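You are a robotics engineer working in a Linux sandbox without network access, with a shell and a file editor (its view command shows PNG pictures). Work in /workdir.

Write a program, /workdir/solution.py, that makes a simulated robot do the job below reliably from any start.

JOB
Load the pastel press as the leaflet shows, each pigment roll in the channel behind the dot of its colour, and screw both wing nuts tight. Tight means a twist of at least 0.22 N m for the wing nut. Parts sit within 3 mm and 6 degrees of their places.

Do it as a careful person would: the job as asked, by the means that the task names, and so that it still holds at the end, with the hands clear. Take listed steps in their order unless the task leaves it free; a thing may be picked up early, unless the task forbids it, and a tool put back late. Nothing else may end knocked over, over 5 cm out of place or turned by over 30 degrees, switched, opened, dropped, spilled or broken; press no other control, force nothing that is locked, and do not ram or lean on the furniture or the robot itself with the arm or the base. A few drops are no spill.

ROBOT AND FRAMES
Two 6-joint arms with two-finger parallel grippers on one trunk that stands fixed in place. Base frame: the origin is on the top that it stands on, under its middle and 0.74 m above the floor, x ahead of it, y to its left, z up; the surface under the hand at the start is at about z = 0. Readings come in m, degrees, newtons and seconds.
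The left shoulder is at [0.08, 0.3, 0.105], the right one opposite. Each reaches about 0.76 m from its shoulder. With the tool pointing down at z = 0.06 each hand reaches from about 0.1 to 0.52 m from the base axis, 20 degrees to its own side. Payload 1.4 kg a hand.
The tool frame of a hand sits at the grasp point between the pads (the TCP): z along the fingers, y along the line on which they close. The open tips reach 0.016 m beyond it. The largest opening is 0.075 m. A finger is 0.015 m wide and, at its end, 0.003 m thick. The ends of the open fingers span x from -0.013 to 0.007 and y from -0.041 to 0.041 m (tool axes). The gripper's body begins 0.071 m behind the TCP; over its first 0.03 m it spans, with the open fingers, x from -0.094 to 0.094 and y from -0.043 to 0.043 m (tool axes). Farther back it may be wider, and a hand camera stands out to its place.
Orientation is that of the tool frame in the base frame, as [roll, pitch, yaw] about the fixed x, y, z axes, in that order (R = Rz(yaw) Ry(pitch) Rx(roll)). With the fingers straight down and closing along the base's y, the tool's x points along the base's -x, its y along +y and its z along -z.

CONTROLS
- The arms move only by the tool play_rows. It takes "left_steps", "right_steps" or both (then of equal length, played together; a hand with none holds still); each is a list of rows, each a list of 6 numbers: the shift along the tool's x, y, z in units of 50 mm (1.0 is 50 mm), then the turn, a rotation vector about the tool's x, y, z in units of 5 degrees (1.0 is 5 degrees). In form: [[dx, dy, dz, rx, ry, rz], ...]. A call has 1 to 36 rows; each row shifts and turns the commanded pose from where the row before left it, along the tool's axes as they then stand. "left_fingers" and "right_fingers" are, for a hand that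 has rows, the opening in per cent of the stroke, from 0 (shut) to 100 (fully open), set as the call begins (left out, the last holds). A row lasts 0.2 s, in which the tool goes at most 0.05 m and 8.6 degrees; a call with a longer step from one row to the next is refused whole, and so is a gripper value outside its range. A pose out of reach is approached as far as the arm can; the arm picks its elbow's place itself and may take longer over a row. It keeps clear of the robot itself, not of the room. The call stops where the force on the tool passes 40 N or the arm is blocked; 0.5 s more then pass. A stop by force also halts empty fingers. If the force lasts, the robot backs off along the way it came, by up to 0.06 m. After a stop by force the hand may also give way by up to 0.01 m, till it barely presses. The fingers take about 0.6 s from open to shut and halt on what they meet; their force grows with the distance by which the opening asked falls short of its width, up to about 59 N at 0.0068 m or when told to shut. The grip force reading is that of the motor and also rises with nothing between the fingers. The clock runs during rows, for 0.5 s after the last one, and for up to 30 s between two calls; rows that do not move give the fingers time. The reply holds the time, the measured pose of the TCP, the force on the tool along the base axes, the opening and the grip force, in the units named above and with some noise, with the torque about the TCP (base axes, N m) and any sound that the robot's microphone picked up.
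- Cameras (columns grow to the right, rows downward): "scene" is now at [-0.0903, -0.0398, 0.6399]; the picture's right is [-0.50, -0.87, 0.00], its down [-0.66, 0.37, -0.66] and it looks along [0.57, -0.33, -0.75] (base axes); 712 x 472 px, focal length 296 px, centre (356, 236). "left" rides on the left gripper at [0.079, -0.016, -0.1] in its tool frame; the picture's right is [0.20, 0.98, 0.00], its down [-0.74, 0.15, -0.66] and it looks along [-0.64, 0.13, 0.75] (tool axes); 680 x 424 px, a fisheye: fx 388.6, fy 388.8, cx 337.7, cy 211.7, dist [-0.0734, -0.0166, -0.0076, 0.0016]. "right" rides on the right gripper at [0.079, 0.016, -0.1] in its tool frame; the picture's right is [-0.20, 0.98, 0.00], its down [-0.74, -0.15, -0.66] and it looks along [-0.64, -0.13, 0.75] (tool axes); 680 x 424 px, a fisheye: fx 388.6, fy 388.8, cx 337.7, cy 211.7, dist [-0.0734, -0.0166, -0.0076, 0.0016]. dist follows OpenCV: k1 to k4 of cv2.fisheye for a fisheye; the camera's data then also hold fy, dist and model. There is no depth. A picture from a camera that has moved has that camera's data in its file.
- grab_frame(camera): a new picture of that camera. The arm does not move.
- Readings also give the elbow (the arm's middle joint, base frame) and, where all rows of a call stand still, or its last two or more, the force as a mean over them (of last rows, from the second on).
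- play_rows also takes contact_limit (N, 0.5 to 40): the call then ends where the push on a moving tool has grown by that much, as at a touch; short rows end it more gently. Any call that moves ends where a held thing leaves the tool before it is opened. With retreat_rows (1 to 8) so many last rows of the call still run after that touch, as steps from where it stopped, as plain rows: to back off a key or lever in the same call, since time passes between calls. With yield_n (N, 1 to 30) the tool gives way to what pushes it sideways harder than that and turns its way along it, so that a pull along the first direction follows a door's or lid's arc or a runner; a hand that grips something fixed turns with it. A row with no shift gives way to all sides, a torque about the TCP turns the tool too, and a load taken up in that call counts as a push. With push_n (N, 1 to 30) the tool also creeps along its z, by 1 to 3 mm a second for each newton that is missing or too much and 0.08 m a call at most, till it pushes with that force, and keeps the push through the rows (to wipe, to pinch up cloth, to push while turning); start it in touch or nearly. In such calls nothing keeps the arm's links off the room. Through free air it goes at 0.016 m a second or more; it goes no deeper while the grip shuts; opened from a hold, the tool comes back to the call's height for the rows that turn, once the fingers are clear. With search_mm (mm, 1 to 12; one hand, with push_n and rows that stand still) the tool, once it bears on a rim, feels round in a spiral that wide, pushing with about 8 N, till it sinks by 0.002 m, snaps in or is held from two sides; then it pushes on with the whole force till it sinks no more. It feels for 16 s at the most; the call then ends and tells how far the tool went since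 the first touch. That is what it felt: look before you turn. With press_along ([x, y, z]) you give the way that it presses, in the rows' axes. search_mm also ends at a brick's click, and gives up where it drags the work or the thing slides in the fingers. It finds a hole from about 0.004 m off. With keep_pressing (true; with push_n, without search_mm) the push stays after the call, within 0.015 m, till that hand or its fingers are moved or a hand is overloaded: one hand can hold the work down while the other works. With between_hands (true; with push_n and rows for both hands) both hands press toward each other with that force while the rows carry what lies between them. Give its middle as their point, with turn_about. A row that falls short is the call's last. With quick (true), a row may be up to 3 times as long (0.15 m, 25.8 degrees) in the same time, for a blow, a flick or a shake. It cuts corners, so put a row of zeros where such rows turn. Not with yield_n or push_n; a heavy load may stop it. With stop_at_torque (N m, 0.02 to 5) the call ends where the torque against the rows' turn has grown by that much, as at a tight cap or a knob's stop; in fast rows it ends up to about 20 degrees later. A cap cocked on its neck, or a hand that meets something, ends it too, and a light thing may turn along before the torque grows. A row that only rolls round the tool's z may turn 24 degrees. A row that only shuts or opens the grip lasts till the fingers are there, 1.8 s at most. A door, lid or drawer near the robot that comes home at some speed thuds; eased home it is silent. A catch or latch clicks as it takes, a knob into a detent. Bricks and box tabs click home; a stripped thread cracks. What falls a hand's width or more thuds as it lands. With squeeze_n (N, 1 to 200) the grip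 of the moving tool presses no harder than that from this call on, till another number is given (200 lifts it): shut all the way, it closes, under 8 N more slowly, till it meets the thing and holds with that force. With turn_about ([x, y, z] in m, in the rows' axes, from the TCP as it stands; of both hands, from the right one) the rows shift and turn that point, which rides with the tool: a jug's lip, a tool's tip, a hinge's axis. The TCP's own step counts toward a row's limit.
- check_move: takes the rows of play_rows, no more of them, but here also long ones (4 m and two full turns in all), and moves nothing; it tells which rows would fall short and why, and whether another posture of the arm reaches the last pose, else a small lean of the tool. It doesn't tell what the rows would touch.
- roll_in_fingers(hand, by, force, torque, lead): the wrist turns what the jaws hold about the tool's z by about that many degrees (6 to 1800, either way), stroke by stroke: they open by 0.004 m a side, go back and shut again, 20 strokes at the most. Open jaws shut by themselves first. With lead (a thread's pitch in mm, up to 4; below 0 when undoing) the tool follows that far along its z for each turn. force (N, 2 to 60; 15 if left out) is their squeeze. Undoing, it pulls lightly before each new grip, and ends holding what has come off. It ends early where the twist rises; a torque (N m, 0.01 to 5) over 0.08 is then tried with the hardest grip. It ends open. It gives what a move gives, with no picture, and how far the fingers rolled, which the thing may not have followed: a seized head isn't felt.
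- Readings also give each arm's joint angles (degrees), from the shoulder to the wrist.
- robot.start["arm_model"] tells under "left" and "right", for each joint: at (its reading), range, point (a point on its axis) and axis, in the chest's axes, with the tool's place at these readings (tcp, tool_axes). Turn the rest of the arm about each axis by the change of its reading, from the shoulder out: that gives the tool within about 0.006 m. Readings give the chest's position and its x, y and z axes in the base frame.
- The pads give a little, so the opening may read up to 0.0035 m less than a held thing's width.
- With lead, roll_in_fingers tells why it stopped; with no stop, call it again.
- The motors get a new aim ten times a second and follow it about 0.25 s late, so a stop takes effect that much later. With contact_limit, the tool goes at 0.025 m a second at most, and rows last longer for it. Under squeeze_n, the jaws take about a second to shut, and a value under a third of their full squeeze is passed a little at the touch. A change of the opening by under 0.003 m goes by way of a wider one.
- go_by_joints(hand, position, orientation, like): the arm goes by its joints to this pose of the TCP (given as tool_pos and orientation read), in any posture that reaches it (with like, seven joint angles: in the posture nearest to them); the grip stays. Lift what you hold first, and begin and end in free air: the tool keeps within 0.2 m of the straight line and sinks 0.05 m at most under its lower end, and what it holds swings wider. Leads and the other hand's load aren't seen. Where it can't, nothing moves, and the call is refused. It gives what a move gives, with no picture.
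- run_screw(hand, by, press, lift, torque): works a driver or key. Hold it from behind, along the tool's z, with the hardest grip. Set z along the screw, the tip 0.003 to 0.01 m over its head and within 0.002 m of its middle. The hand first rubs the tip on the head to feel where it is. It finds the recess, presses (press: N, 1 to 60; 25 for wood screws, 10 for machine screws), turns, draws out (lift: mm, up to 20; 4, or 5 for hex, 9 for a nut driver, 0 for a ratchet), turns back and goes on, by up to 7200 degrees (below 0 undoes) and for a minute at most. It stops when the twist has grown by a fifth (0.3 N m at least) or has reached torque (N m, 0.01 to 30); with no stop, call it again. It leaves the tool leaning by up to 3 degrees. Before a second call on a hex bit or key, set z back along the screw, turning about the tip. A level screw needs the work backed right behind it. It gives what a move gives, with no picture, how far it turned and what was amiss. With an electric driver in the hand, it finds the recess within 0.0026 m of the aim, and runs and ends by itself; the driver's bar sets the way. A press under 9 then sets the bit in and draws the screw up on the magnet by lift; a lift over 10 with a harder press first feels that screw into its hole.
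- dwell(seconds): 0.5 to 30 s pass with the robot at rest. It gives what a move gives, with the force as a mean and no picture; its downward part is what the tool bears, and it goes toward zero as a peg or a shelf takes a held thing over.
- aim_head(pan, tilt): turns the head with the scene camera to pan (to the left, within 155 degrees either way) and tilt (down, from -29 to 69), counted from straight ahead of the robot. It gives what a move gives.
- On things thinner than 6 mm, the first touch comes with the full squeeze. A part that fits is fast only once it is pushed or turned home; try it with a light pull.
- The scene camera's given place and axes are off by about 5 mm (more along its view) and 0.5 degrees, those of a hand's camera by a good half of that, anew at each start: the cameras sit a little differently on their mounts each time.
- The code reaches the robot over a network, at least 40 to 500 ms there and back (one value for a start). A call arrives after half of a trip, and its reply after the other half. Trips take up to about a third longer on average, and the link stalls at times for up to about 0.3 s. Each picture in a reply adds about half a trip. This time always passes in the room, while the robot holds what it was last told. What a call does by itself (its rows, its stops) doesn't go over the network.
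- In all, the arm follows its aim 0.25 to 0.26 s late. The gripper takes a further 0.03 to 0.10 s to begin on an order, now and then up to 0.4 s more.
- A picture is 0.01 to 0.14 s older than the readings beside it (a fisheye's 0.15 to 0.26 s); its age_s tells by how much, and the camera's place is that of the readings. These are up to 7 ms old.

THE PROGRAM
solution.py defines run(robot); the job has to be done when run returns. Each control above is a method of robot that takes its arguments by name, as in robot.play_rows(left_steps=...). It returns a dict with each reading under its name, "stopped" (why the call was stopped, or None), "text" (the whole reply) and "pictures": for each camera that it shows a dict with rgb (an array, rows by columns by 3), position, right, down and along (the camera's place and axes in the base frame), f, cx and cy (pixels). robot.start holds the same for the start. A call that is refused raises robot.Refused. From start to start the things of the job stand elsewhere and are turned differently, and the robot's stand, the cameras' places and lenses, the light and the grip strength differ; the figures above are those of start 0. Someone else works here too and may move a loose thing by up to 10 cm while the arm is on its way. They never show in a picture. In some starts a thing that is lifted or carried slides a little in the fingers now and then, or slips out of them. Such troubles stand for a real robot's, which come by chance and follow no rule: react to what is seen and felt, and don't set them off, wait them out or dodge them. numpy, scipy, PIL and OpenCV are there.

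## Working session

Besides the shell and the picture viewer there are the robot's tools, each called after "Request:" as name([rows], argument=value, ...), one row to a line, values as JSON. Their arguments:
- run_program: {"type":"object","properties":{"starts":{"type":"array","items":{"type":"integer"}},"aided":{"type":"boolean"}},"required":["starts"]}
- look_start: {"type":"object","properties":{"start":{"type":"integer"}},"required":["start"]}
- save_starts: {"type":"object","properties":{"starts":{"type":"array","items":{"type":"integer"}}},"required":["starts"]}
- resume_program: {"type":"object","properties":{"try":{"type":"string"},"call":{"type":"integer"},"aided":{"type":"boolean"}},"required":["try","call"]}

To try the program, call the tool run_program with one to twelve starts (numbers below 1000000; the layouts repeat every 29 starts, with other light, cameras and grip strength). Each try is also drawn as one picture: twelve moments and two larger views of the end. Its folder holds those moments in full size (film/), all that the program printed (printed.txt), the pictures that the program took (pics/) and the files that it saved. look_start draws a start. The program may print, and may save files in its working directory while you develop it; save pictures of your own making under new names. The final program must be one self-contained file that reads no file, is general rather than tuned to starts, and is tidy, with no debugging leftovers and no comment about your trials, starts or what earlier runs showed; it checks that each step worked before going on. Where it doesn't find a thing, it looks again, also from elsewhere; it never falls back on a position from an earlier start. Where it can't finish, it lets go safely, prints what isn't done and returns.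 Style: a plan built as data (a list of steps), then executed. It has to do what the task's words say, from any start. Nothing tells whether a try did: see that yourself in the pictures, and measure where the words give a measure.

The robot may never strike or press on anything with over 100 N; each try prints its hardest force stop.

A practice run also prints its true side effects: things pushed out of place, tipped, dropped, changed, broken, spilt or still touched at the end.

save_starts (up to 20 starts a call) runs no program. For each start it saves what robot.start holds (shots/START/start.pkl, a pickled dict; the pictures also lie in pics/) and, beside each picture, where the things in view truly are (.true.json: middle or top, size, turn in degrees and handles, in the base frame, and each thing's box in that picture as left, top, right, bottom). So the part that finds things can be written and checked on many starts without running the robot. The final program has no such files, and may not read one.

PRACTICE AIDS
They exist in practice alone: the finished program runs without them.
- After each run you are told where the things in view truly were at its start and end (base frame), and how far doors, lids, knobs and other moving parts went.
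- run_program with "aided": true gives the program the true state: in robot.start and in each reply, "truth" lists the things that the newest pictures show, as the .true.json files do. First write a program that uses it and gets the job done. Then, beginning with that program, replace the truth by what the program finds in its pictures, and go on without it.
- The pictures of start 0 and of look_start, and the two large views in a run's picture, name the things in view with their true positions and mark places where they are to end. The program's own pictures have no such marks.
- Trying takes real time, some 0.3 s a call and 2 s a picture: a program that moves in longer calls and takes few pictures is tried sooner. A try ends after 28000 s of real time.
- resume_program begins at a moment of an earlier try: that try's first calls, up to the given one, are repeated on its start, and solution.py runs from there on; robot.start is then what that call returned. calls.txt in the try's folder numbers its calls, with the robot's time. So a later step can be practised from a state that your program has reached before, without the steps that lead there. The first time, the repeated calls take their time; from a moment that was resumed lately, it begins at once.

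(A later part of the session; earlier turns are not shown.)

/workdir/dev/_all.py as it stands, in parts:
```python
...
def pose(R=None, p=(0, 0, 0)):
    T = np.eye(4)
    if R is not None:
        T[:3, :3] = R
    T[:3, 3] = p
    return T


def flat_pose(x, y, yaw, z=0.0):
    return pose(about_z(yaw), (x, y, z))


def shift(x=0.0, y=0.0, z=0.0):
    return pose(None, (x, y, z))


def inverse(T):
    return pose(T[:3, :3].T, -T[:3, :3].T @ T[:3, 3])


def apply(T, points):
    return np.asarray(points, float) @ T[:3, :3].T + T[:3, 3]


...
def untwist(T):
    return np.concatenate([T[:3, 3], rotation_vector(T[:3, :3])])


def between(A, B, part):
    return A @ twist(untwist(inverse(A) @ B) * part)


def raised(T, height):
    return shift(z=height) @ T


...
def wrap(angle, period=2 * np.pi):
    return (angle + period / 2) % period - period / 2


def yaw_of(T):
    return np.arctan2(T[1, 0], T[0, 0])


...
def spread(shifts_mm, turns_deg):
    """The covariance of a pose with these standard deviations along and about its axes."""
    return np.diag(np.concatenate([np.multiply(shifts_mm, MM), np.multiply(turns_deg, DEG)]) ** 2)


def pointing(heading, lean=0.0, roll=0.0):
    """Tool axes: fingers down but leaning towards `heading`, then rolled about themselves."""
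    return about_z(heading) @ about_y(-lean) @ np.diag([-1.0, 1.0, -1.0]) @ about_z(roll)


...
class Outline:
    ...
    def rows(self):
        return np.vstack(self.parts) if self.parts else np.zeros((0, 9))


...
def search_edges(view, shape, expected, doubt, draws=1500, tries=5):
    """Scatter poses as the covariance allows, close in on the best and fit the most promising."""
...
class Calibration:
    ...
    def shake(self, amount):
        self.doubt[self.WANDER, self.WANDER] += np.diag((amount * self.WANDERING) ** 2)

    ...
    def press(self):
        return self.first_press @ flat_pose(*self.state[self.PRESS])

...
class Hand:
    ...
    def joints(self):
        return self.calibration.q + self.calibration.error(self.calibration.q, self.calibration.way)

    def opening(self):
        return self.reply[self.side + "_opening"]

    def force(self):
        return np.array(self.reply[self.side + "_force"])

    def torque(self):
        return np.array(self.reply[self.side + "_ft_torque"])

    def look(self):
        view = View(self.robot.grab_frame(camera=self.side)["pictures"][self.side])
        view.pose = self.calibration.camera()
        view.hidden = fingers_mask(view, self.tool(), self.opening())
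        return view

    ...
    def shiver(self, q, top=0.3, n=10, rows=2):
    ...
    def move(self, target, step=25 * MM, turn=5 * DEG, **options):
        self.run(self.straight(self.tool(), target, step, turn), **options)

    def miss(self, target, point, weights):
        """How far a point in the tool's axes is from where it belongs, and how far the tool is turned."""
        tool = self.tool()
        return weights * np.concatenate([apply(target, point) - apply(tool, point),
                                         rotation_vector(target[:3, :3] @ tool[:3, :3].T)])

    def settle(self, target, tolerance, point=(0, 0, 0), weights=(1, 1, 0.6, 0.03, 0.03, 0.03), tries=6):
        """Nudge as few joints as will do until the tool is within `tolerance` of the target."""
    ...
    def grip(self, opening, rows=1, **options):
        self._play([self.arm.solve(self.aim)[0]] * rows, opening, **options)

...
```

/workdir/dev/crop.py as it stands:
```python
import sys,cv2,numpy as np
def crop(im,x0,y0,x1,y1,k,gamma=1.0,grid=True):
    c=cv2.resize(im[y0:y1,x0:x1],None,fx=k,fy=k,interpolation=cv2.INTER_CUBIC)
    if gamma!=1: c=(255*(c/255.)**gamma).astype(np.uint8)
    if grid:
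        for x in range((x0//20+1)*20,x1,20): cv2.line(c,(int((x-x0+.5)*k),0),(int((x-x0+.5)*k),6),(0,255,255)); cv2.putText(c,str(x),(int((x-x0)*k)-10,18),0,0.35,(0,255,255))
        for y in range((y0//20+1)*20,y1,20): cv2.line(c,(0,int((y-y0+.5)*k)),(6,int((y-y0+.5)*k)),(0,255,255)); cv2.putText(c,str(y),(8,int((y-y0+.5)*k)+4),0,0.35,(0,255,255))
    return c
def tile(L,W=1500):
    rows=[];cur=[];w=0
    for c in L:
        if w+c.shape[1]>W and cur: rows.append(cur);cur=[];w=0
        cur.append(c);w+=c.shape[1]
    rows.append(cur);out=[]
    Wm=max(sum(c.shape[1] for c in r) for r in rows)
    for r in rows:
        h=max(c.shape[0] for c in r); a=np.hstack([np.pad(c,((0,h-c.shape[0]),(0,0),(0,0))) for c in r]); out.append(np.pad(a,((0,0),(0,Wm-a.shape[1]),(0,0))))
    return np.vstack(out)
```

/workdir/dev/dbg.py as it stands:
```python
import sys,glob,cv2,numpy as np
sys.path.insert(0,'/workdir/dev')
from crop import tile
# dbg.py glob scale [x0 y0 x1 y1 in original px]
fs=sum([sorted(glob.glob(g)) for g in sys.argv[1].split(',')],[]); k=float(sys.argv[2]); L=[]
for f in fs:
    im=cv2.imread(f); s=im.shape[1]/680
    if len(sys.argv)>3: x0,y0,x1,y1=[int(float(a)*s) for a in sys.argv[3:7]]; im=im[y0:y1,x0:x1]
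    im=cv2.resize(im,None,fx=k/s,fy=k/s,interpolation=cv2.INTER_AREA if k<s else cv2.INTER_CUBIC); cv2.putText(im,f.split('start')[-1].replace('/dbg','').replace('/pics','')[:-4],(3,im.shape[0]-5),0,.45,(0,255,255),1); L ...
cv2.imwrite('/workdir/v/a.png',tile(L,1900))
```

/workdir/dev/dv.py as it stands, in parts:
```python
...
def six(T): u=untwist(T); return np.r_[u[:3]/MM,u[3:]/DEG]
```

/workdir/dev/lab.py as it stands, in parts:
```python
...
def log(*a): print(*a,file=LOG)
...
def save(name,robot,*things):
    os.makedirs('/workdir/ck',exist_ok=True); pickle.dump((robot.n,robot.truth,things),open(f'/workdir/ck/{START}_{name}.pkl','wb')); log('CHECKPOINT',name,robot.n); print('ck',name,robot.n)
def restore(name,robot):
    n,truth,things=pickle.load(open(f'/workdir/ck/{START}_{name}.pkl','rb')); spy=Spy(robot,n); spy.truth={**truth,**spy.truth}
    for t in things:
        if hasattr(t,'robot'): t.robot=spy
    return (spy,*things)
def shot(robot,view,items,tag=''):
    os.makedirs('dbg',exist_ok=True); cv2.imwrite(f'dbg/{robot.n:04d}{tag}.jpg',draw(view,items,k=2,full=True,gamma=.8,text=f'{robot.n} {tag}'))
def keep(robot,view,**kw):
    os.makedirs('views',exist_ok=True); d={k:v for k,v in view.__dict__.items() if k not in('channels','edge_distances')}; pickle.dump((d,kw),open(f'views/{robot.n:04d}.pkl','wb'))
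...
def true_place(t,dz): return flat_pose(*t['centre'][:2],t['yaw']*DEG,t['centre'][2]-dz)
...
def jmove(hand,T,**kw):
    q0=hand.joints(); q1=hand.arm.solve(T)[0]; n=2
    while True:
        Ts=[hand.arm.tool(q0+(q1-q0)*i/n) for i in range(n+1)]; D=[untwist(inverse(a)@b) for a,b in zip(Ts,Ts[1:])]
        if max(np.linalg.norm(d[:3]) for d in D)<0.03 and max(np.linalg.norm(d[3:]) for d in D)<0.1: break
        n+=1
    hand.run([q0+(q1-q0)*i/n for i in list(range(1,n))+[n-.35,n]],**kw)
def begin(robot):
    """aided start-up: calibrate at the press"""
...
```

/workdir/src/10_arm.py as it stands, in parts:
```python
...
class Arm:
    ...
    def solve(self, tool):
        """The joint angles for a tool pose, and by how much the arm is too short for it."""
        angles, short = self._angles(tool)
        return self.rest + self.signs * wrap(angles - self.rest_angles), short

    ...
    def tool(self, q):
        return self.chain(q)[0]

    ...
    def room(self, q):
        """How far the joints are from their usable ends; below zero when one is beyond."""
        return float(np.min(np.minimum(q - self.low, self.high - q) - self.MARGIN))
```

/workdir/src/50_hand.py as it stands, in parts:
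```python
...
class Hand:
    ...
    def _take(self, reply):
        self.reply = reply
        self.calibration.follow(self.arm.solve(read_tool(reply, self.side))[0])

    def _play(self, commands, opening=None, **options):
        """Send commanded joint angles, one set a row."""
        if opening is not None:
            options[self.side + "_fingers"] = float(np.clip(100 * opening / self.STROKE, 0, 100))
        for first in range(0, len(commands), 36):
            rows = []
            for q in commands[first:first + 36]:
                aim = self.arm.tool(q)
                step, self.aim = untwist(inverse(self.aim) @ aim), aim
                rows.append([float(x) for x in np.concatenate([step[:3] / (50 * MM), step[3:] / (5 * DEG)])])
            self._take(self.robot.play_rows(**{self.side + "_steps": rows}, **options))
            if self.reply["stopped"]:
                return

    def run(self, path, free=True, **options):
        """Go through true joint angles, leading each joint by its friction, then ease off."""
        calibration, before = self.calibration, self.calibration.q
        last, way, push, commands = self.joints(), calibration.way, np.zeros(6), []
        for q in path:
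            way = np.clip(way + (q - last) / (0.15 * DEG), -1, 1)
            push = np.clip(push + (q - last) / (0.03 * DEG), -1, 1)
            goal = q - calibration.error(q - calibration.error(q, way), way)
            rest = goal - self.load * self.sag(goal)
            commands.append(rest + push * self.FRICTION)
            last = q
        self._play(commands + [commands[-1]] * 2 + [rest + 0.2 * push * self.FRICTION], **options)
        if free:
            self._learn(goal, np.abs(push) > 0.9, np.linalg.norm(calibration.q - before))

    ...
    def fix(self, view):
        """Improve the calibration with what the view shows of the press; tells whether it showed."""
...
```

```bash
cd /workdir; cat >> dev/lab.py <<'E'
def status(hand,T,tag=''):
    log(tag,hand.robot.n,'miss',hand.miss(T,(0,0,0),np.r_[[1/MM]*3,[1/DEG]*3]),'F',hand.force(),hand.torque(),'load',round(hand.load,3),'open',hand.opening())
def good(hand,T):
    q,short=hand.arm.solve(T); return short==0 and hand.arm.room(q)>0 and q[2]<113*DEG and abs(q[2]-13.8*DEG)>0 and q[2]>38*DEG
def best_lean(hand,places,lo=0):
    for lean in range(lo,70):
        if all(good(hand,pose(pointing(h,lean*DEG),p)) for p,h in places): return lean*DEG
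def mould_grasp(M,lean,along=0,clear=2.5*MM):
    T=M@pose(pointing(0,lean),(0,0,0)); low=apply(T,[(.0064,0,.016),(-.0065,0,.015)])[:,2].min(); mid=apply(T,(0,0,.011))
    return shift(*(apply(M,(along,0,0))[:2]-mid[:2]),M[2,3]+clear-low)@T
def outward(hand,M):
    ax=np.arctan2(*(M[:2,3]-hand.arm.foot)[::-1]); return flat_pose(*M[:2,3],ax+wrap(yaw_of(M)-ax,np.pi),M[2,3])
def block(v,place,h): v.blocks.append((place,np.array([-.0845,-.0305,-.0015]),np.array([.0845,.0305,h+.0015])))
E
sed -i 's/ and q\[2\]<113\*DEG and abs(q\[2\]-13.8\*DEG)>0//' dev/lab.py
cat > solution.py <<'E'
import sys; sys.path.insert(0,'/workdir/dev')
from lab import *
def run(robot):
    robot,hand=begin(robot); C=hand.calibration
    hand.shiver(hand.joints(),.6,16,2)
    M=outward(hand,true_place(robot.truth['lower mould'][0],9*MM)); P=outward(hand,C.press())
    along={8:0,37:-.03,7:0,25:0}.get(START,0)
    lean=best_lean(hand,[(apply(M,(along,0,z)),yaw_of(M)) for z in (.015,.09)]+[(apply(P,(along,0,z)),yaw_of(P)) for z in (.04,.1)]); log('lean',lean/DEG)
    jmove(hand,raised(mould_grasp(M,lean,along),.07))
    for up in (.03,.004):
        v=hand.look(); block(v,M,.018); ok=hand.fix(v); v.blocks=[]; f=search_edges(v,lower_outline,M,spread([6,6,2],[.7,.7,3])); log('mould',ok,f.share,six(inverse(M)@f.place)); M=flat_pose(*f.place[:2,3],yaw_of(f.place),f.place[2,3])
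        T=raised(mould_grasp(M,lean,along),up); hand.move(T); status(hand,T)
    T=mould_grasp(M,lean,along); hand.settle(T,1*MM); status(hand,T,'at grasp')
    hand.grip(0,4); status(hand,T,'closed')
    held=inverse(hand.tool())@M
    def see(held,tag=''):
        v=hand.look(); f=search_edges(v,lower_outline,hand.tool()@held,spread([2,2,2],[2,2,2]),300); new=inverse(hand.tool())@f.place
        block(v,f.place,.018); t0=hand.tool(); P0=C.press(); ok=hand.fix(v)
        log('held',round(f.share,2),six(inverse(held)@new),'fix',ok,six(inverse(inverse(P0)@t0)@inverse(C.press())@hand.tool())[:3],'in press',six(inverse(outward(hand,C.press()))@hand.tool()@new))
        keep(robot,v,place=hand.tool()@new,press=C.press()); v.blocks=[];shot(robot,v,[(lower_outline,hand.tool()@new),(press_outline,C.press())],tag); return new
    hand.load=.25; hand.load_point=apply(held,(0,0,.009)); hand.doubt[6,6]=.15**2; C.shake(2)
    T=raised(hand.tool(),.075); hand.move(T); status(hand,T,'lifted'); log(hand.shiver(hand.arm.solve(T)[0],.6,16,2)/DEG); status(hand,T,'lifted')
    held=see(held)
    def at(x=0,y=0,z=0,yaw=0): return outward(hand,C.press())@flat_pose(x*MM,y*MM,yaw*DEG,STUD_TOP+z*MM)@inverse(held)
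    for y in (60,-50):
        jmove(hand,at(y=y,z=14)); status(hand,at(y=y,z=14),'peek'); held=see(held)
    hand.move(at(z=6)); log(hand.shiver(hand.arm.solve(at(z=5))[0],.5,14,2)/DEG); held=see(held); W=(1,1,.5,.03,.04,.07); pt=apply(held,(0,0,0))
    hand.settle(at(z=2),.4*MM,pt,W); held=see(held)
    save('above',robot,hand,held)
    hand.settle(at(z=1.5),.4*MM,pt,W)
    for z in (-3,-8,-14):
        hand.move(at(z=z),step=3*MM,free=False); log('down',z,six(inverse(outward(hand,C.press()))@hand.tool()@held),hand.force())
    held=see(held)
E
```

```text
(no output)
```

Request:
run_program(starts=[8,37,66,7], aided=true)

```text
start 8: the program crashed; ended at 39 s after 20 calls; force stops 0; side effects: press lower is still touched; picture: runs/009_start8/film.png
truly, at the start (base frame, m): lower mould middle [0.582, -0.196, 0.019], turned 139.0 degrees; steel-backed upper mould middle [0.598, -0.443, 0.02], turned -45.0 degrees; blue pigment roll middle [0.242, -0.098, 0.026], turned 135.0 degrees; yellow pigment roll middle [0.203, -0.059, 0.026], turned 135.0 degrees; red pigment roll middle [0.281, -0.136, 0.026], turned 135.0 degrees; wing nut middle [0.351, -0.045, 0.023], turned 135.0 degrees; wing nut middle [0.291, 0.016, 0.023], turned 135.0 degrees; press bed middle [0.455, -0.252, 0.042], turned 135.0 degrees; press work board middle [0.45, -0.257, 0.011], turned 135.0 degrees; leaflet middle [0.317, -0.535, 0.133], turned 139.0 degrees
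truly, at the end (base frame, m): lower mould middle [0.582, -0.196, 0.019], turned 139.0 degrees; steel-backed upper mould middle [0.598, -0.443, 0.02], turned -45.0 degrees; blue pigment roll middle [0.242, -0.098, 0.026], turned 135.0 degrees; yellow pigment roll middle [0.203, -0.059, 0.026], turned 135.0 degrees; red pigment roll middle [0.281, -0.136, 0.026], turned 135.0 degrees; wing nut middle [0.351, -0.045, 0.023], turned 135.0 degrees; wing nut middle [0.291, 0.016, 0.023], turned 135.0 degrees; press bed middle [0.455, -0.252, 0.042], turned 135.0 degrees; press work board middle [0.45, -0.257, 0.011], turned 135.0 degrees; leaflet middle [0.317, -0.535, 0.133], turned 139.0 degrees
Traceback (most recent call last):
  File "solution.py", line 22, in run
    T=raised(hand.tool(),.075); hand.move(T); status(hand,T,'lifted'); log(hand.shiver(hand.arm.solve(T)[0],.6,16,2)/DEG); status(hand,T,'lifted')
                                ~~~~~~~~~^^^
  File "/workdir/dev/_all.py", line 770, in move
    self.run(self.straight(self.tool(), target, step, turn), **options)
    ~~~~~~~~^^^^^^^^^^^^^^^^^^^^^^^^^^^^^^^^^^^^^^^^^^^^^^^^^^^^^^^^^^^
  File "/workdir/dev/_all.py", line 731, in run
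    self._play(commands + [commands[-1]] * 2 + [rest + 0.2 * push * self.FRICTION], **options)
    ~~~~~~~~~~^^^^^^^^^^^^^^^^^^^^^^^^^^^^^^^^^^^^^^^^^^^^^^^^^^^^^^^^^^^^^^^^^^^^^^^^^^^^^^^^
  File "/workdir/dev/_all.py", line 716, in _play
    self._take(self.robot.play_rows(**{self.side + "_steps": rows}, **options))
               ~~~~~~~~~~~~~~~~~~~~^^^^^^^^^^^^^^^^^^^^^^^^^^^^^^^^^^^^^^^^^^^
  File "/workdir/dev/lab.py", line 18, in g
    s.n+=1; r=f(**kw); s.note(r)
              ~^^^^^^
Refused: row 1 steps farther than a row can; nothing moved

start 37: the program ran to its end; ended at 94 s after 47 calls; force stops 0; side effects: press lower is still touched; picture: runs/009_start37/film.png
truly, at the start (base frame, m): lower mould middle [0.582, -0.196, 0.019], turned 139.0 degrees; steel-backed upper mould middle [0.598, -0.443, 0.02], turned -45.0 degrees; blue pigment roll middle [0.242, -0.098, 0.026], turned 135.0 degrees; yellow pigment roll middle [0.203, -0.059, 0.026], turned 135.0 degrees; red pigment roll middle [0.281, -0.136, 0.026], turned 135.0 degrees; wing nut middle [0.351, -0.045, 0.023], turned 135.0 degrees; wing nut middle [0.291, 0.016, 0.023], turned 135.0 degrees; press bed middle [0.455, -0.252, 0.042], turned 135.0 degrees; press work board middle [0.45, -0.257, 0.011], turned 135.0 degrees; leaflet middle [0.317, -0.535, 0.133], turned 139.0 degrees
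truly, at the end (base frame, m): lower mould middle [0.451, -0.257, 0.068], turned 135.0 degrees; steel-backed upper mould middle [0.598, -0.443, 0.02], turned -45.0 degrees; blue pigment roll middle [0.242, -0.098, 0.026], turned 135.0 degrees; yellow pigment roll middle [0.203, -0.059, 0.026], turned 135.0 degrees; red pigment roll middle [0.281, -0.136, 0.026], turned 135.0 degrees; wing nut middle [0.351, -0.045, 0.023], turned 135.0 degrees; wing nut middle [0.291, 0.016, 0.023], turned 135.0 degrees; press bed middle [0.455, -0.252, 0.042], turned 135.0 degrees; press work board middle [0.45, -0.257, 0.011], turned 135.0 degrees; leaflet middle [0.317, -0.535, 0.133], turned 139.0 degrees
ck above 37

start 66: the program crashed; ended at 42 s after 20 calls; force stops 0; side effects: press lower is still touched; picture: runs/009_start66/film.png
truly, at the start (base frame, m): lower mould middle [0.582, -0.196, 0.019], turned 139.0 degrees; steel-backed upper mould middle [0.598, -0.443, 0.02], turned -45.0 degrees; blue pigment roll middle [0.242, -0.098, 0.026], turned 135.0 degrees; yellow pigment roll middle [0.203, -0.059, 0.026], turned 135.0 degrees; red pigment roll middle [0.281, -0.136, 0.026], turned 135.0 degrees; wing nut middle [0.351, -0.045, 0.023], turned 135.0 degrees; wing nut middle [0.291, 0.016, 0.023], turned 135.0 degrees; press bed middle [0.455, -0.252, 0.042], turned 135.0 degrees; press work board middle [0.45, -0.257, 0.011], turned 135.0 degrees; leaflet middle [0.317, -0.535, 0.133], turned 139.0 degrees
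truly, at the end (base frame, m): lower mould middle [0.582, -0.196, 0.019], turned 139.0 degrees; steel-backed upper mould middle [0.598, -0.443, 0.02], turned -45.0 degrees; blue pigment roll middle [0.242, -0.098, 0.026], turned 135.0 degrees; yellow pigment roll middle [0.203, -0.059, 0.026], turned 135.0 degrees; red pigment roll middle [0.281, -0.136, 0.026], turned 135.0 degrees; wing nut middle [0.351, -0.045, 0.023], turned 135.0 degrees; wing nut middle [0.291, 0.016, 0.023], turned 135.0 degrees; press bed middle [0.455, -0.252, 0.042], turned 135.0 degrees; press work board middle [0.45, -0.257, 0.011], turned 135.0 degrees; leaflet middle [0.317, -0.535, 0.133], turned 139.0 degrees
Traceback (most recent call last):
  File "solution.py", line 22, in run
    T=raised(hand.tool(),.075); hand.move(T); status(hand,T,'lifted'); log(hand.shiver(hand.arm.solve(T)[0],.6,16,2)/DEG); status(hand,T,'lifted')
                                ~~~~~~~~~^^^
  File "/workdir/dev/_all.py", line 770, in move
    self.run(self.straight(self.tool(), target, step, turn), **options)
    ~~~~~~~~^^^^^^^^^^^^^^^^^^^^^^^^^^^^^^^^^^^^^^^^^^^^^^^^^^^^^^^^^^^
  File "/workdir/dev/_all.py", line 731, in run
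    self._play(commands + [commands[-1]] * 2 + [rest + 0.2 * push * self.FRICTION], **options)
    ~~~~~~~~~~^^^^^^^^^^^^^^^^^^^^^^^^^^^^^^^^^^^^^^^^^^^^^^^^^^^^^^^^^^^^^^^^^^^^^^^^^^^^^^^^
  File "/workdir/dev/_all.py", line 716, in _play
    self._take(self.robot.play_rows(**{self.side + "_steps": rows}, **options))
               ~~~~~~~~~~~~~~~~~~~~^^^^^^^^^^^^^^^^^^^^^^^^^^^^^^^^^^^^^^^^^^^
  File "/workdir/dev/lab.py", line 18, in g
    s.n+=1; r=f(**kw); s.note(r)
              ~^^^^^^
Refused: row 1 steps farther than a row can; nothing moved

start 7: the program crashed; ended at 31 s after 11 calls; force stops 0; side effects: none; picture: runs/009_start7/film.png
truly, at the start (base frame, m): lower mould middle [0.554, -0.181, 0.019], turned -67.0 degrees; steel-backed upper mould middle [0.66, -0.54, 0.02], turned 180.0 degrees; blue pigment roll middle [0.242, -0.098, 0.026], turned 135.0 degrees; yellow pigment roll middle [0.203, -0.059, 0.026], turned 135.0 degrees; red pigment roll middle [0.281, -0.136, 0.026], turned 135.0 degrees; wing nut middle [0.351, -0.045, 0.023], turned 135.0 degrees; wing nut middle [0.291, 0.016, 0.023], turned 135.0 degrees; press bed middle [0.455, -0.252, 0.042], turned 135.0 degrees; press work board middle [0.45, -0.257, 0.011], turned 135.0 degrees; leaflet middle [0.282, -0.518, 0.133], turned 131.0 degrees
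truly, at the end (base frame, m): lower mould middle [0.554, -0.181, 0.019], turned -67.0 degrees; steel-backed upper mould middle [0.66, -0.54, 0.02], turned 180.0 degrees; blue pigment roll middle [0.242, -0.098, 0.026], turned 135.0 degrees; yellow pigment roll middle [0.203, -0.059, 0.026], turned 135.0 degrees; red pigment roll middle [0.281, -0.136, 0.026], turned 135.0 degrees; wing nut middle [0.351, -0.045, 0.023], turned 135.0 degrees; wing nut middle [0.291, 0.016, 0.023], turned 135.0 degrees; press bed middle [0.455, -0.252, 0.042], turned 135.0 degrees; press work board middle [0.45, -0.257, 0.011], turned 135.0 degrees; leaflet middle [0.282, -0.518, 0.133], turned 131.0 degrees
Traceback (most recent call last):
  File "solution.py", line 8, in run
    lean=best_lean(hand,[(apply(M,(along,0,z)),yaw_of(M)) for z in (.015,.09)]+[(apply(P,(along,0,z)),yaw_of(P)) for z in (.04,.1)]); log('lean',lean/DEG)
                                                                                                                                                 ~~~~^~~~
TypeError: unsupported operand type(s) for /: 'NoneType' and 'float'
```

```bash
cd /workdir; for s in 8 37 66 7; do echo == $s; tail -n +7 runs/009_start$s/log.txt; done; python3 dev/dbg.py 'runs/009_start8/dbg/*,runs/009_start37/dbg/*' 0.93
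```

```text
== 8
lean 36.0
mould True 0.7110641946666051 [-3.05 -4.43  0.05 -0.05  0.04 -0.38]
 14 miss [-0.38  0.84  1.17  0.28 -0.31  0.07] F [2.4 0.4 0.4] [-0.01  0.04  0.  ] load 0.0 open 0.0751
mould True 0.7157551347776232 [ 1.18 -0.05 -0.78 -0.1  -0.07 -0.03]
 16 miss [-0.79 -0.83 -0.39 -0.2   0.06 -0.16] F [3.4 1.3 0.7] [0.02 0.05 0.  ] load 0.0 open 0.0751
at grasp 18 miss [-0.21  0.2  -1.36 -0.06  0.04  0.61] F [ 2.   1.7 -0.7] [-0.01  0.02  0.01] load 0.0 open 0.0751
closed 19 miss [-0.03  0.22 -1.03  0.04 -0.05  0.55] F [1.  1.1 1.2] [0.02 0.07 0.  ] load 0.0 open 0.0577
== 37
lean 31.0
mould True 0.581310965661613 [-1.1  -5.65 -0.3  -0.36 -0.06 -0.5 ]
 14 miss [ 3.15 -0.57  3.72  0.19 -0.71 -0.02] F [-2.  -1.3 -1.4] [ 0.06 -0.02  0.05] load 0.0 open 0.0748
mould True 0.6162474643724618 [-0.01  0.22 -0.12  0.05 -0.23  0.07]
 16 miss [ 2.76  0.84  0.99  0.17 -0.52 -0.12] F [0.5 0.1 0.5] [ 0.02 -0.01 -0.03] load 0.0 open 0.0748
at grasp 22 miss [ 0.14  0.28 -1.03  0.27 -1.02  0.48] F [1.5 1.6 0.1] [-0.01  0.03 -0.01] load 0.0 open 0.0748
closed 23 miss [ 0.41  0.09 -0.82  0.31 -1.09  0.45] F [-1.7 -0.5 -0.1] [ 0.02  0.   -0.05] load 0.0 open 0.0577
lifted 24 miss [-2.79 -1.12 -6.66 -0.22  1.23 -0.01] F [-2.5 -0.7 -2.9] [0.07 0.04 0.04] load 0.118 open 0.0577
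[ 0.   -0.25  0.37 -0.3   0.11 -0.03]
lifted 25 miss [-0.18  0.22 -1.01  0.05  0.23 -0.01] F [-1.2 -0.2 -1.7] [ 0.04 -0.01 -0.01] load 0.105 open 0.0577
held 0.63 [-0.27 -0.66 -0.42 -0.18  0.   -0.13] fix True [ 1.4   0.83 -0.38] in press [ 48.52 138.09  84.83  -0.17  -0.11   3.89]
peek 27 miss [-0.    0.89  2.07 -0.18 -0.44 -0.01] F [ 1.8 -0.1 -1.1] [0.07 0.05 0.05] load 0.122 open 0.0577
held 0.64 [-0.16 -0.01  0.07  0.02  0.04 -0.02] fix True [0.11 0.53 0.41] in press [ 0.42 59.82 85.3  -0.19  0.49 -0.01]
peek 29 miss [ 1.12 -0.52 -0.4  -0.23 -0.04  0.05] F [ 1.7  0.  -1. ] [0.03 0.03 0.02] load 0.128 open 0.0577
held 0.64 [ 0.13  0.07 -0.04  0.03 -0.06 -0.02] fix True [1.46 0.17 0.68] in press [ -2.12 -50.11  86.73   0.08   0.44   0.08]
[ 0.1  -0.08  0.35 -0.19  0.12 -0.02]
held 0.63 [-0.11 -0.04  0.03 -0.04  0.03  0.01] fix True [0.59 0.75 0.12] in press [-0.9   0.06 77.89 -0.09  0.06  0.11]
held 0.63 [ 0.06 -0.   -0.09  0.   -0.01 -0.01] fix True [-0.02  0.02  0.06] in press [ 0.17  0.05 75.92 -0.48 -0.22 -0.1 ]
CHECKPOINT above 37
down -3 [-0.88  1.5  72.32  0.19 -0.06  0.27] [-0.3 -0.1  0. ]
down -8 [-0.02  0.3  67.15 -0.39  0.18  0.03] [ 2.1  1.2 -1. ]
down -14 [-0.53  1.02 60.12 -0.06  0.04  0.13] [-0.7 -0.6 -1.8]
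held 0.63 [-0.46  0.01 -0.03 -0.09  0.17 -0.01] fix True [ 0.05 -0.21  0.26] in press [-0.9   0.77 59.84 -0.2   0.23  0.09]
== 66
lean 36.0
mould True 0.6915298790070434 [-2.38 -4.49  0.14 -0.08  0.12 -0.48]
 14 miss [ 0.76  0.16  3.95  0.18 -0.35 -0.06] F [-1.6  0.  -1.3] [0.02 0.   0.01] load 0.0 open 0.0751
mould True 0.6740379750977624 [ 1.47 -0.19 -0.9  -0.22 -0.23  0.14]
 16 miss [-0.08 -0.53  1.34  0.02 -0.08 -0.1 ] F [-1.6 -0.5 -0.9] [-0.01 -0.01 -0.01] load 0.0 open 0.0751
at grasp 18 miss [ 0.02 -0.04 -0.92  0.28 -0.4   0.13] F [0.6 0.1 0.1] [-0.02  0.01 -0.02] load 0.0 open 0.0751
closed 19 miss [ 0.3   0.1  -0.73  0.4  -0.52  0.06] F [ 0.5 -0.7  0.5] [-0.03 -0.04  0.  ] load 0.0 open 0.0576
== 7
```

View /workdir/v/a.png

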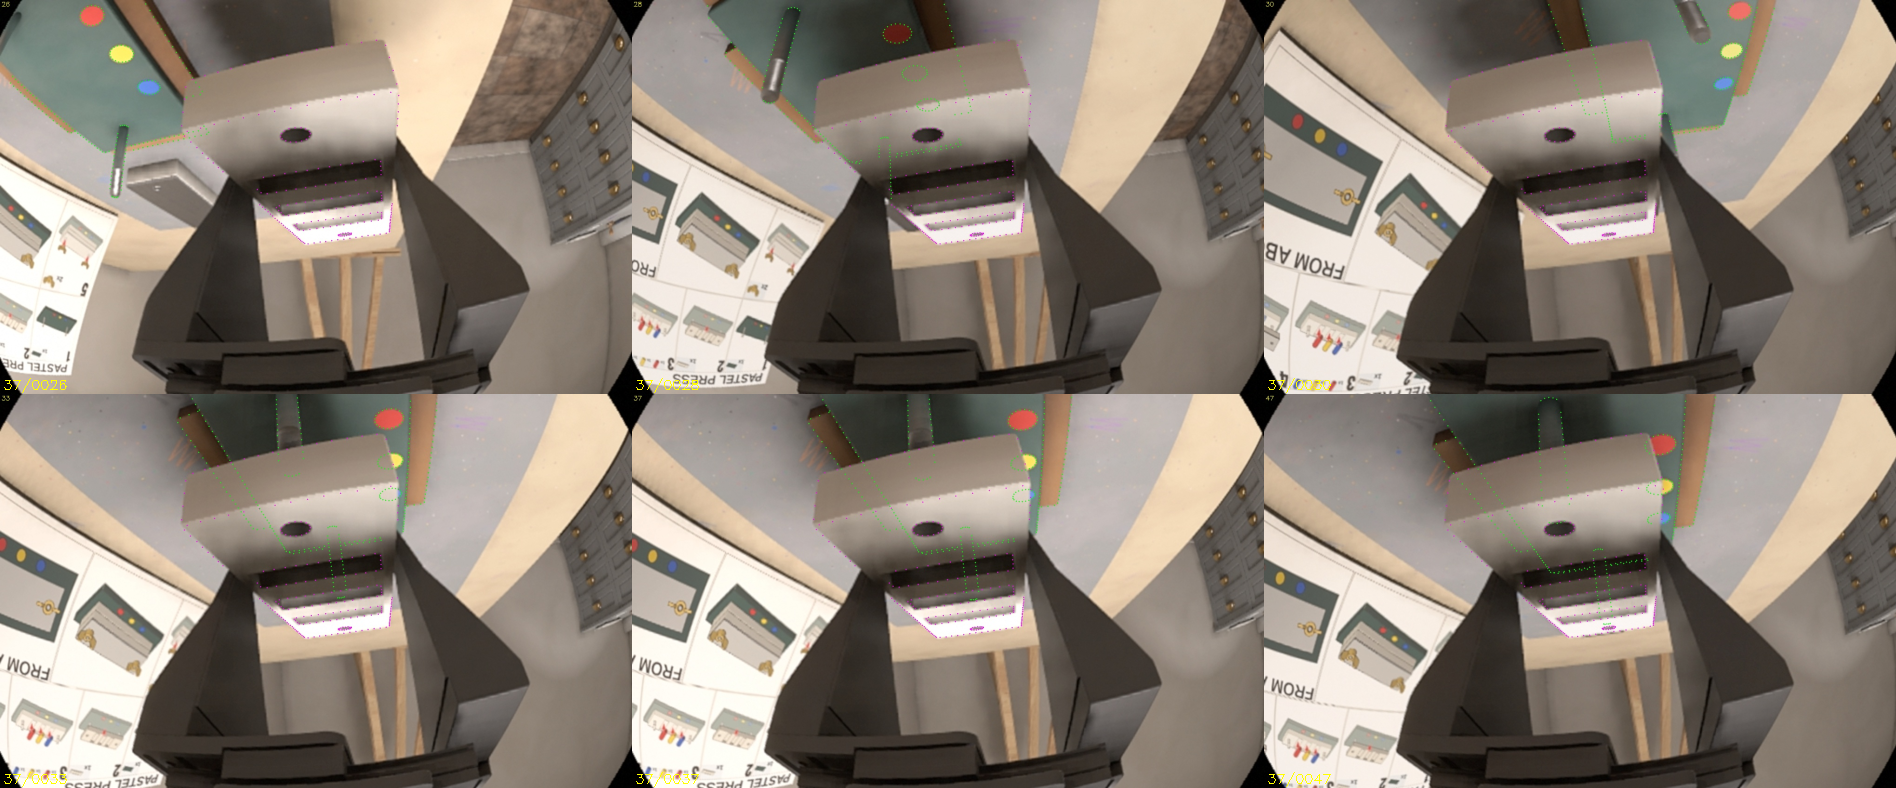

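```bash
cd /workdir; python3 - <<'E'
p='/workdir/src/50_hand.py'; s=open(p).read()
a=s.index('        for first in range(0, len(commands), 36):'); b=s.index('    def run(self')
s=s[:a]+'''        rows = []
        for q in commands:
            start, end = self.aim, self.arm.tool(q)
            way = untwist(inverse(start) @ end)
            parts = int(max(np.linalg.norm(way[:3]) / (45 * MM), np.linalg.norm(way[3:]) / (8 * DEG))) + 1
            for part in range(1, parts + 1):
                aim = between(start, end, part / parts)
                step, self.aim = untwist(inverse(self.aim) @ aim), aim
                rows.append([float(x) for x in np.concatenate([step[:3] / (50 * MM), step[3:] / (5 * DEG)])])
        for first in range(0, len(rows), 36):
            self._take(self.robot.play_rows(**{self.side + "_steps": rows[first:first + 36]}, **options))
            if self.reply["stopped"]:
                return

'''+s[b:]
open(p,'w').write(s)
E
cat > solution.py <<'E'
import sys; sys.path.insert(0,'/workdir/dev')
from lab import *
def run(robot):
    robot,hand,held=restore('above',robot); C=hand.calibration
    def at(x=0,y=0,z=0,yaw=0): return outward(hand,C.press())@flat_pose(x*MM,y*MM,yaw*DEG,STUD_TOP+z*MM)@inverse(held)
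    def now(): return six(inverse(outward(hand,C.press()))@hand.tool()@held)
    W=(1,1,.5,.03,.04,.07); pt=apply(held,(0,0,0))
    for x,y,yaw in [(0,1.5,0),(0,-1.5,0),(0,2.5,0),(0,-2.5,0),(1.5,0,0),(-1.5,0,0),(2.5,0,0),(-2.5,0,0),(0,0,1.3),(0,0,-1.3)]:
        hand.shiver(hand.arm.solve(at(x,y,3.5,yaw))[0],.4,10,2); hand.settle(at(x,y,2,yaw),.6*MM,pt,W,3); log('try',x,y,yaw,now())
        hand.move(at(x,y,-7,yaw),step=1.5*MM,free=False); log('    ',now(),hand.force())
        hand.move(at(0,0,5,0),step=3*MM,free=False)
    v=hand.look(); f=search_edges(v,lower_outline,hand.tool()@held,spread([2,2,2],[2,2,2]),300); new=inverse(hand.tool())@f.place; log('slip',six(inverse(held)@new)); held=new
    hand.shiver(hand.arm.solve(at(0,0,3.5))[0],.4,10,2); hand.settle(at(0,0,2),.5*MM,pt,W,4)
    for z in (-7,-25,-45,-55):
        hand.move(at(z=z),step=3*MM,free=False); log('down',z,now(),hand.force())
    M=hand.tool()@held
    hand.load=0; hand.run([hand.joints()],free=False); log('rest',now(),hand.force()); hand.grip(.075,3); log('open',now(),hand.force())
    hand.doubt[6]=0; hand.doubt[:,6]=0; hand.doubt[:6,:6]+=spread([1]*3,[.3]*3)
    hand.move(raised(hand.tool(),.05)); v=hand.look(); block(v,M,.018); log(hand.fix(v)); v.blocks=[]; f=search_edges(v,lower_outline,M,spread([2,2,2],[2,2,2]),300); log('placed',f.share,six(inverse(outward(hand,C.press()))@f.place)); shot(robot,v,[(lower_outline,f.place)])
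    save('lower',robot,hand)
    # look at roll and nut
    for name,dz in (('red pigment roll',0),('wing nut',0)):
        t=robot.truth[name][0]; p=np.array(t['centre']); h=np.arctan2(*(p[:2]-hand.arm.foot)[::-1])
        for dh,lean,up in [(0,0,.05),(-50,0,.035),(40,15,.035),(-80,25,.035)]:
            T=pose(pointing(h+dh*DEG,lean*DEG),p+(0,0,up))
            jmove(hand,raised(T,.05)); hand.move(T); v=hand.look(); keep(robot,v,truth=t,press=C.press())
E
```

```text
(no output)
```

Request:
resume_program(try="009_start37", call=37, aided=true)

```text
start 37: the program ran to its end; ended at 286 s after 84 calls; force stops 0; side effects: none; picture: runs/010_start37/film.png
truly, at the start (base frame, m): lower mould middle [0.582, -0.196, 0.019], turned 139.0 degrees; steel-backed upper mould middle [0.598, -0.443, 0.02], turned -45.0 degrees; blue pigment roll middle [0.242, -0.098, 0.026], turned 135.0 degrees; yellow pigment roll middle [0.203, -0.059, 0.026], turned 135.0 degrees; red pigment roll middle [0.281, -0.136, 0.026], turned 135.0 degrees; wing nut middle [0.351, -0.045, 0.023], turned 135.0 degrees; wing nut middle [0.291, 0.016, 0.023], turned 135.0 degrees; press bed middle [0.455, -0.252, 0.042], turned 135.0 degrees; press work board middle [0.45, -0.257, 0.011], turned 135.0 degrees; leaflet middle [0.317, -0.535, 0.133], turned 139.0 degrees
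truly, at the end (base frame, m): lower mould middle [0.451, -0.257, 0.033], turned 135.0 degrees; steel-backed upper mould middle [0.598, -0.443, 0.02], turned -45.0 degrees; blue pigment roll middle [0.242, -0.098, 0.026], turned 135.0 degrees; yellow pigment roll middle [0.203, -0.059, 0.026], turned 135.0 degrees; red pigment roll middle [0.281, -0.136, 0.026], turned 135.0 degrees; wing nut middle [0.351, -0.045, 0.023], turned 135.0 degrees; wing nut middle [0.291, 0.016, 0.023], turned 135.0 degrees; press work board middle [0.45, -0.257, 0.011], turned 135.0 degrees; press bed middle [0.455, -0.252, 0.042], turned 135.0 degrees
ck lower 97
```

```bash
cd /workdir; ls runs; cat runs/010*/log.txt; python3 dev/dbg.py 'runs/010*/pics/*right.png' 0.9
```

```text
002_start1
004_start7
005_start7
006_start1
006_start25
006_start7
007_start37
007_start8
008_start37
008_start8
009_start37
009_start66
009_start7
009_start8
010_start37
try 0 1.5 0 [ 0.07  1.75 76.4  -0.24 -0.24  0.13]
     [-0.11  0.78 68.61 -0.21 -0.12 -0.02] [ 0.5  0.4 -0.4]
try 0 -1.5 0 [ 0.3  -1.42 76.24 -0.26  0.05 -0.03]
     [-0.1  -0.34 69.9   0.53 -0.09  0.04] [-0.7 -0.4 -1.1]
try 0 2.5 0 [ 0.47  3.78 76.36  0.04 -0.05  0.06]
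     [ 0.56  4.13 74.72  0.37 -0.27  0.12] [ 0.7 -0.6  3.9]
try 0 -2.5 0 [ 0.3  -2.37 75.83 -0.45 -0.31  0.02]
     [ 1.21 -3.03 75.24  0.27 -0.59 -0.01] [-0.8  0.1  1.1]
try 1.5 0 0 [ 1.83 -0.12 75.61 -0.03  0.11  0.11]
     [ 1.66  0.63 73.74  0.05 -0.05  0.11] [0.2 1.3 1.8]
try -1.5 0 0 [-1.55 -0.12 76.11 -0.2   0.35  0.03]
     [-0.6   0.31 70.31  0.14  0.03 -0.13] [ 1.5  0.3 -1.2]
try 2.5 0 0 [ 2.43  0.28 76.09 -0.27 -0.01  0.1 ]
     [ 3.48  1.51 75.68  0.68 -0.54 -0.02] [1.3 1.6 4.8]
try -2.5 0 0 [-2.83  0.32 76.48 -0.27  0.07  0.05]
     [-2.05  0.94 67.98  0.06 -0.18  0.14] [-0.2  0.4 -1.8]
try 0 0 1.3 [-0.14 -0.16 76.61 -0.56 -0.13  1.16]
     [ 0.64  0.07 73.44  0.33 -0.31  1.28] [-0.3 -0.2  2.3]
try 0 0 -1.3 [ 0.51 -0.15 76.38 -0.03  0.24 -1.41]
     [ 0.19 -0.04 73.63  0.06 -0.11 -1.1 ] [1.4 1.2 1.1]
slip [ 0.   -0.03 -0.01  0.03  0.08 -0.1 ]
down -7 [ 0.94  0.48 73.49  0.45 -0.18  0.07] [1.1 1.3 3.7]
down -25 [ 0.18 -0.47 49.04 -0.06  0.12  0.05] [ 0.2 -0.4 -3. ]
down -45 [-0.37  0.03 29.43 -0.05  0.06  0.11] [ 1.7  0.5 -1.4]
down -55 [-0.22  0.04 24.89  0.14 -0.11  0.03] [1.5 0.2 3.1]
rest [-0.65  0.36 24.86  0.13 -0.04  0.12] [ 0.4 -0.3 -0.3]
open [-0.62  0.32 24.87  0.13 -0.04  0.12] [-0.6  0.4  0.2]
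True
placed 0.6571472402572259 [-0.48  0.54 24.16 -0.15  0.1   0.07]
CHECKPOINT lower 97
```

View /workdir/v/a.png

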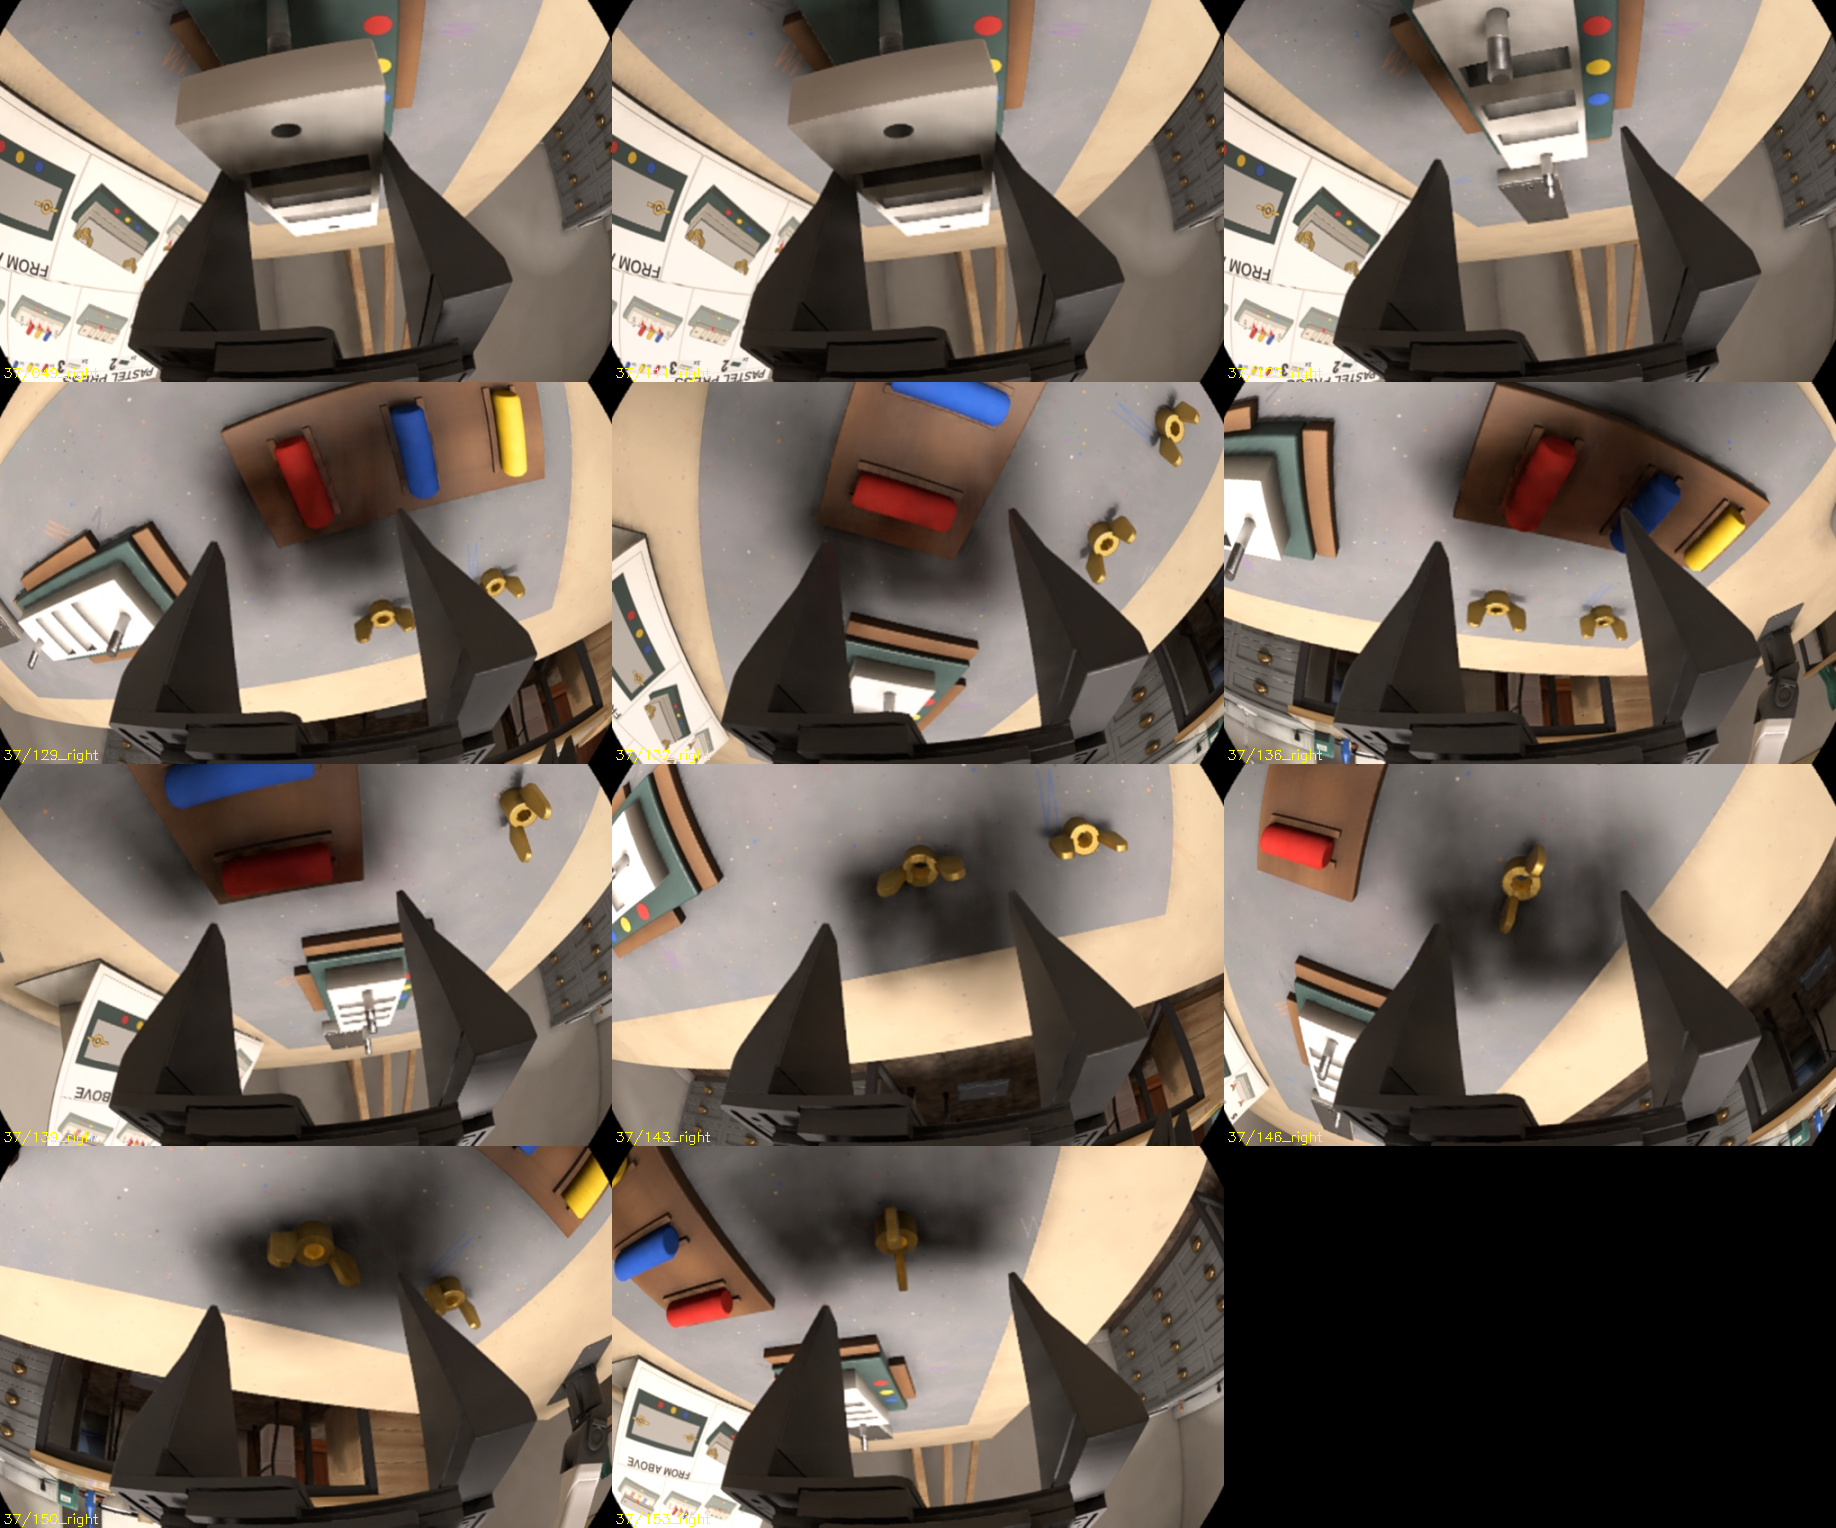

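```bash
cd /workdir; tail -3 runs/010_start37/calls.txt; cat > /tmp/a.py <<'E'
import sys; sys.path.insert(0,'/workdir/dev')
from dv import *
P='runs/010_start37/pics/'
L=[]
for n,x,y in [('143',342,120),('143',520,85),('146',335,135),('150',348,120),('153',315,110),('136',300,255),('132',550,180),('139',580,60)]:
    im=cv2.imread(P+n+'_right.png'); c=crop(im,x-58,max(0,y-55),x+58,y+55,4,.6); L.append(c)
cv2.imwrite('v/a.png',tile(L,1900))
E
python3 /tmp/a.py
```

```text
119 283.1 s play_rows
120 285.1 s play_rows
121 285.3 s grab_frame
```

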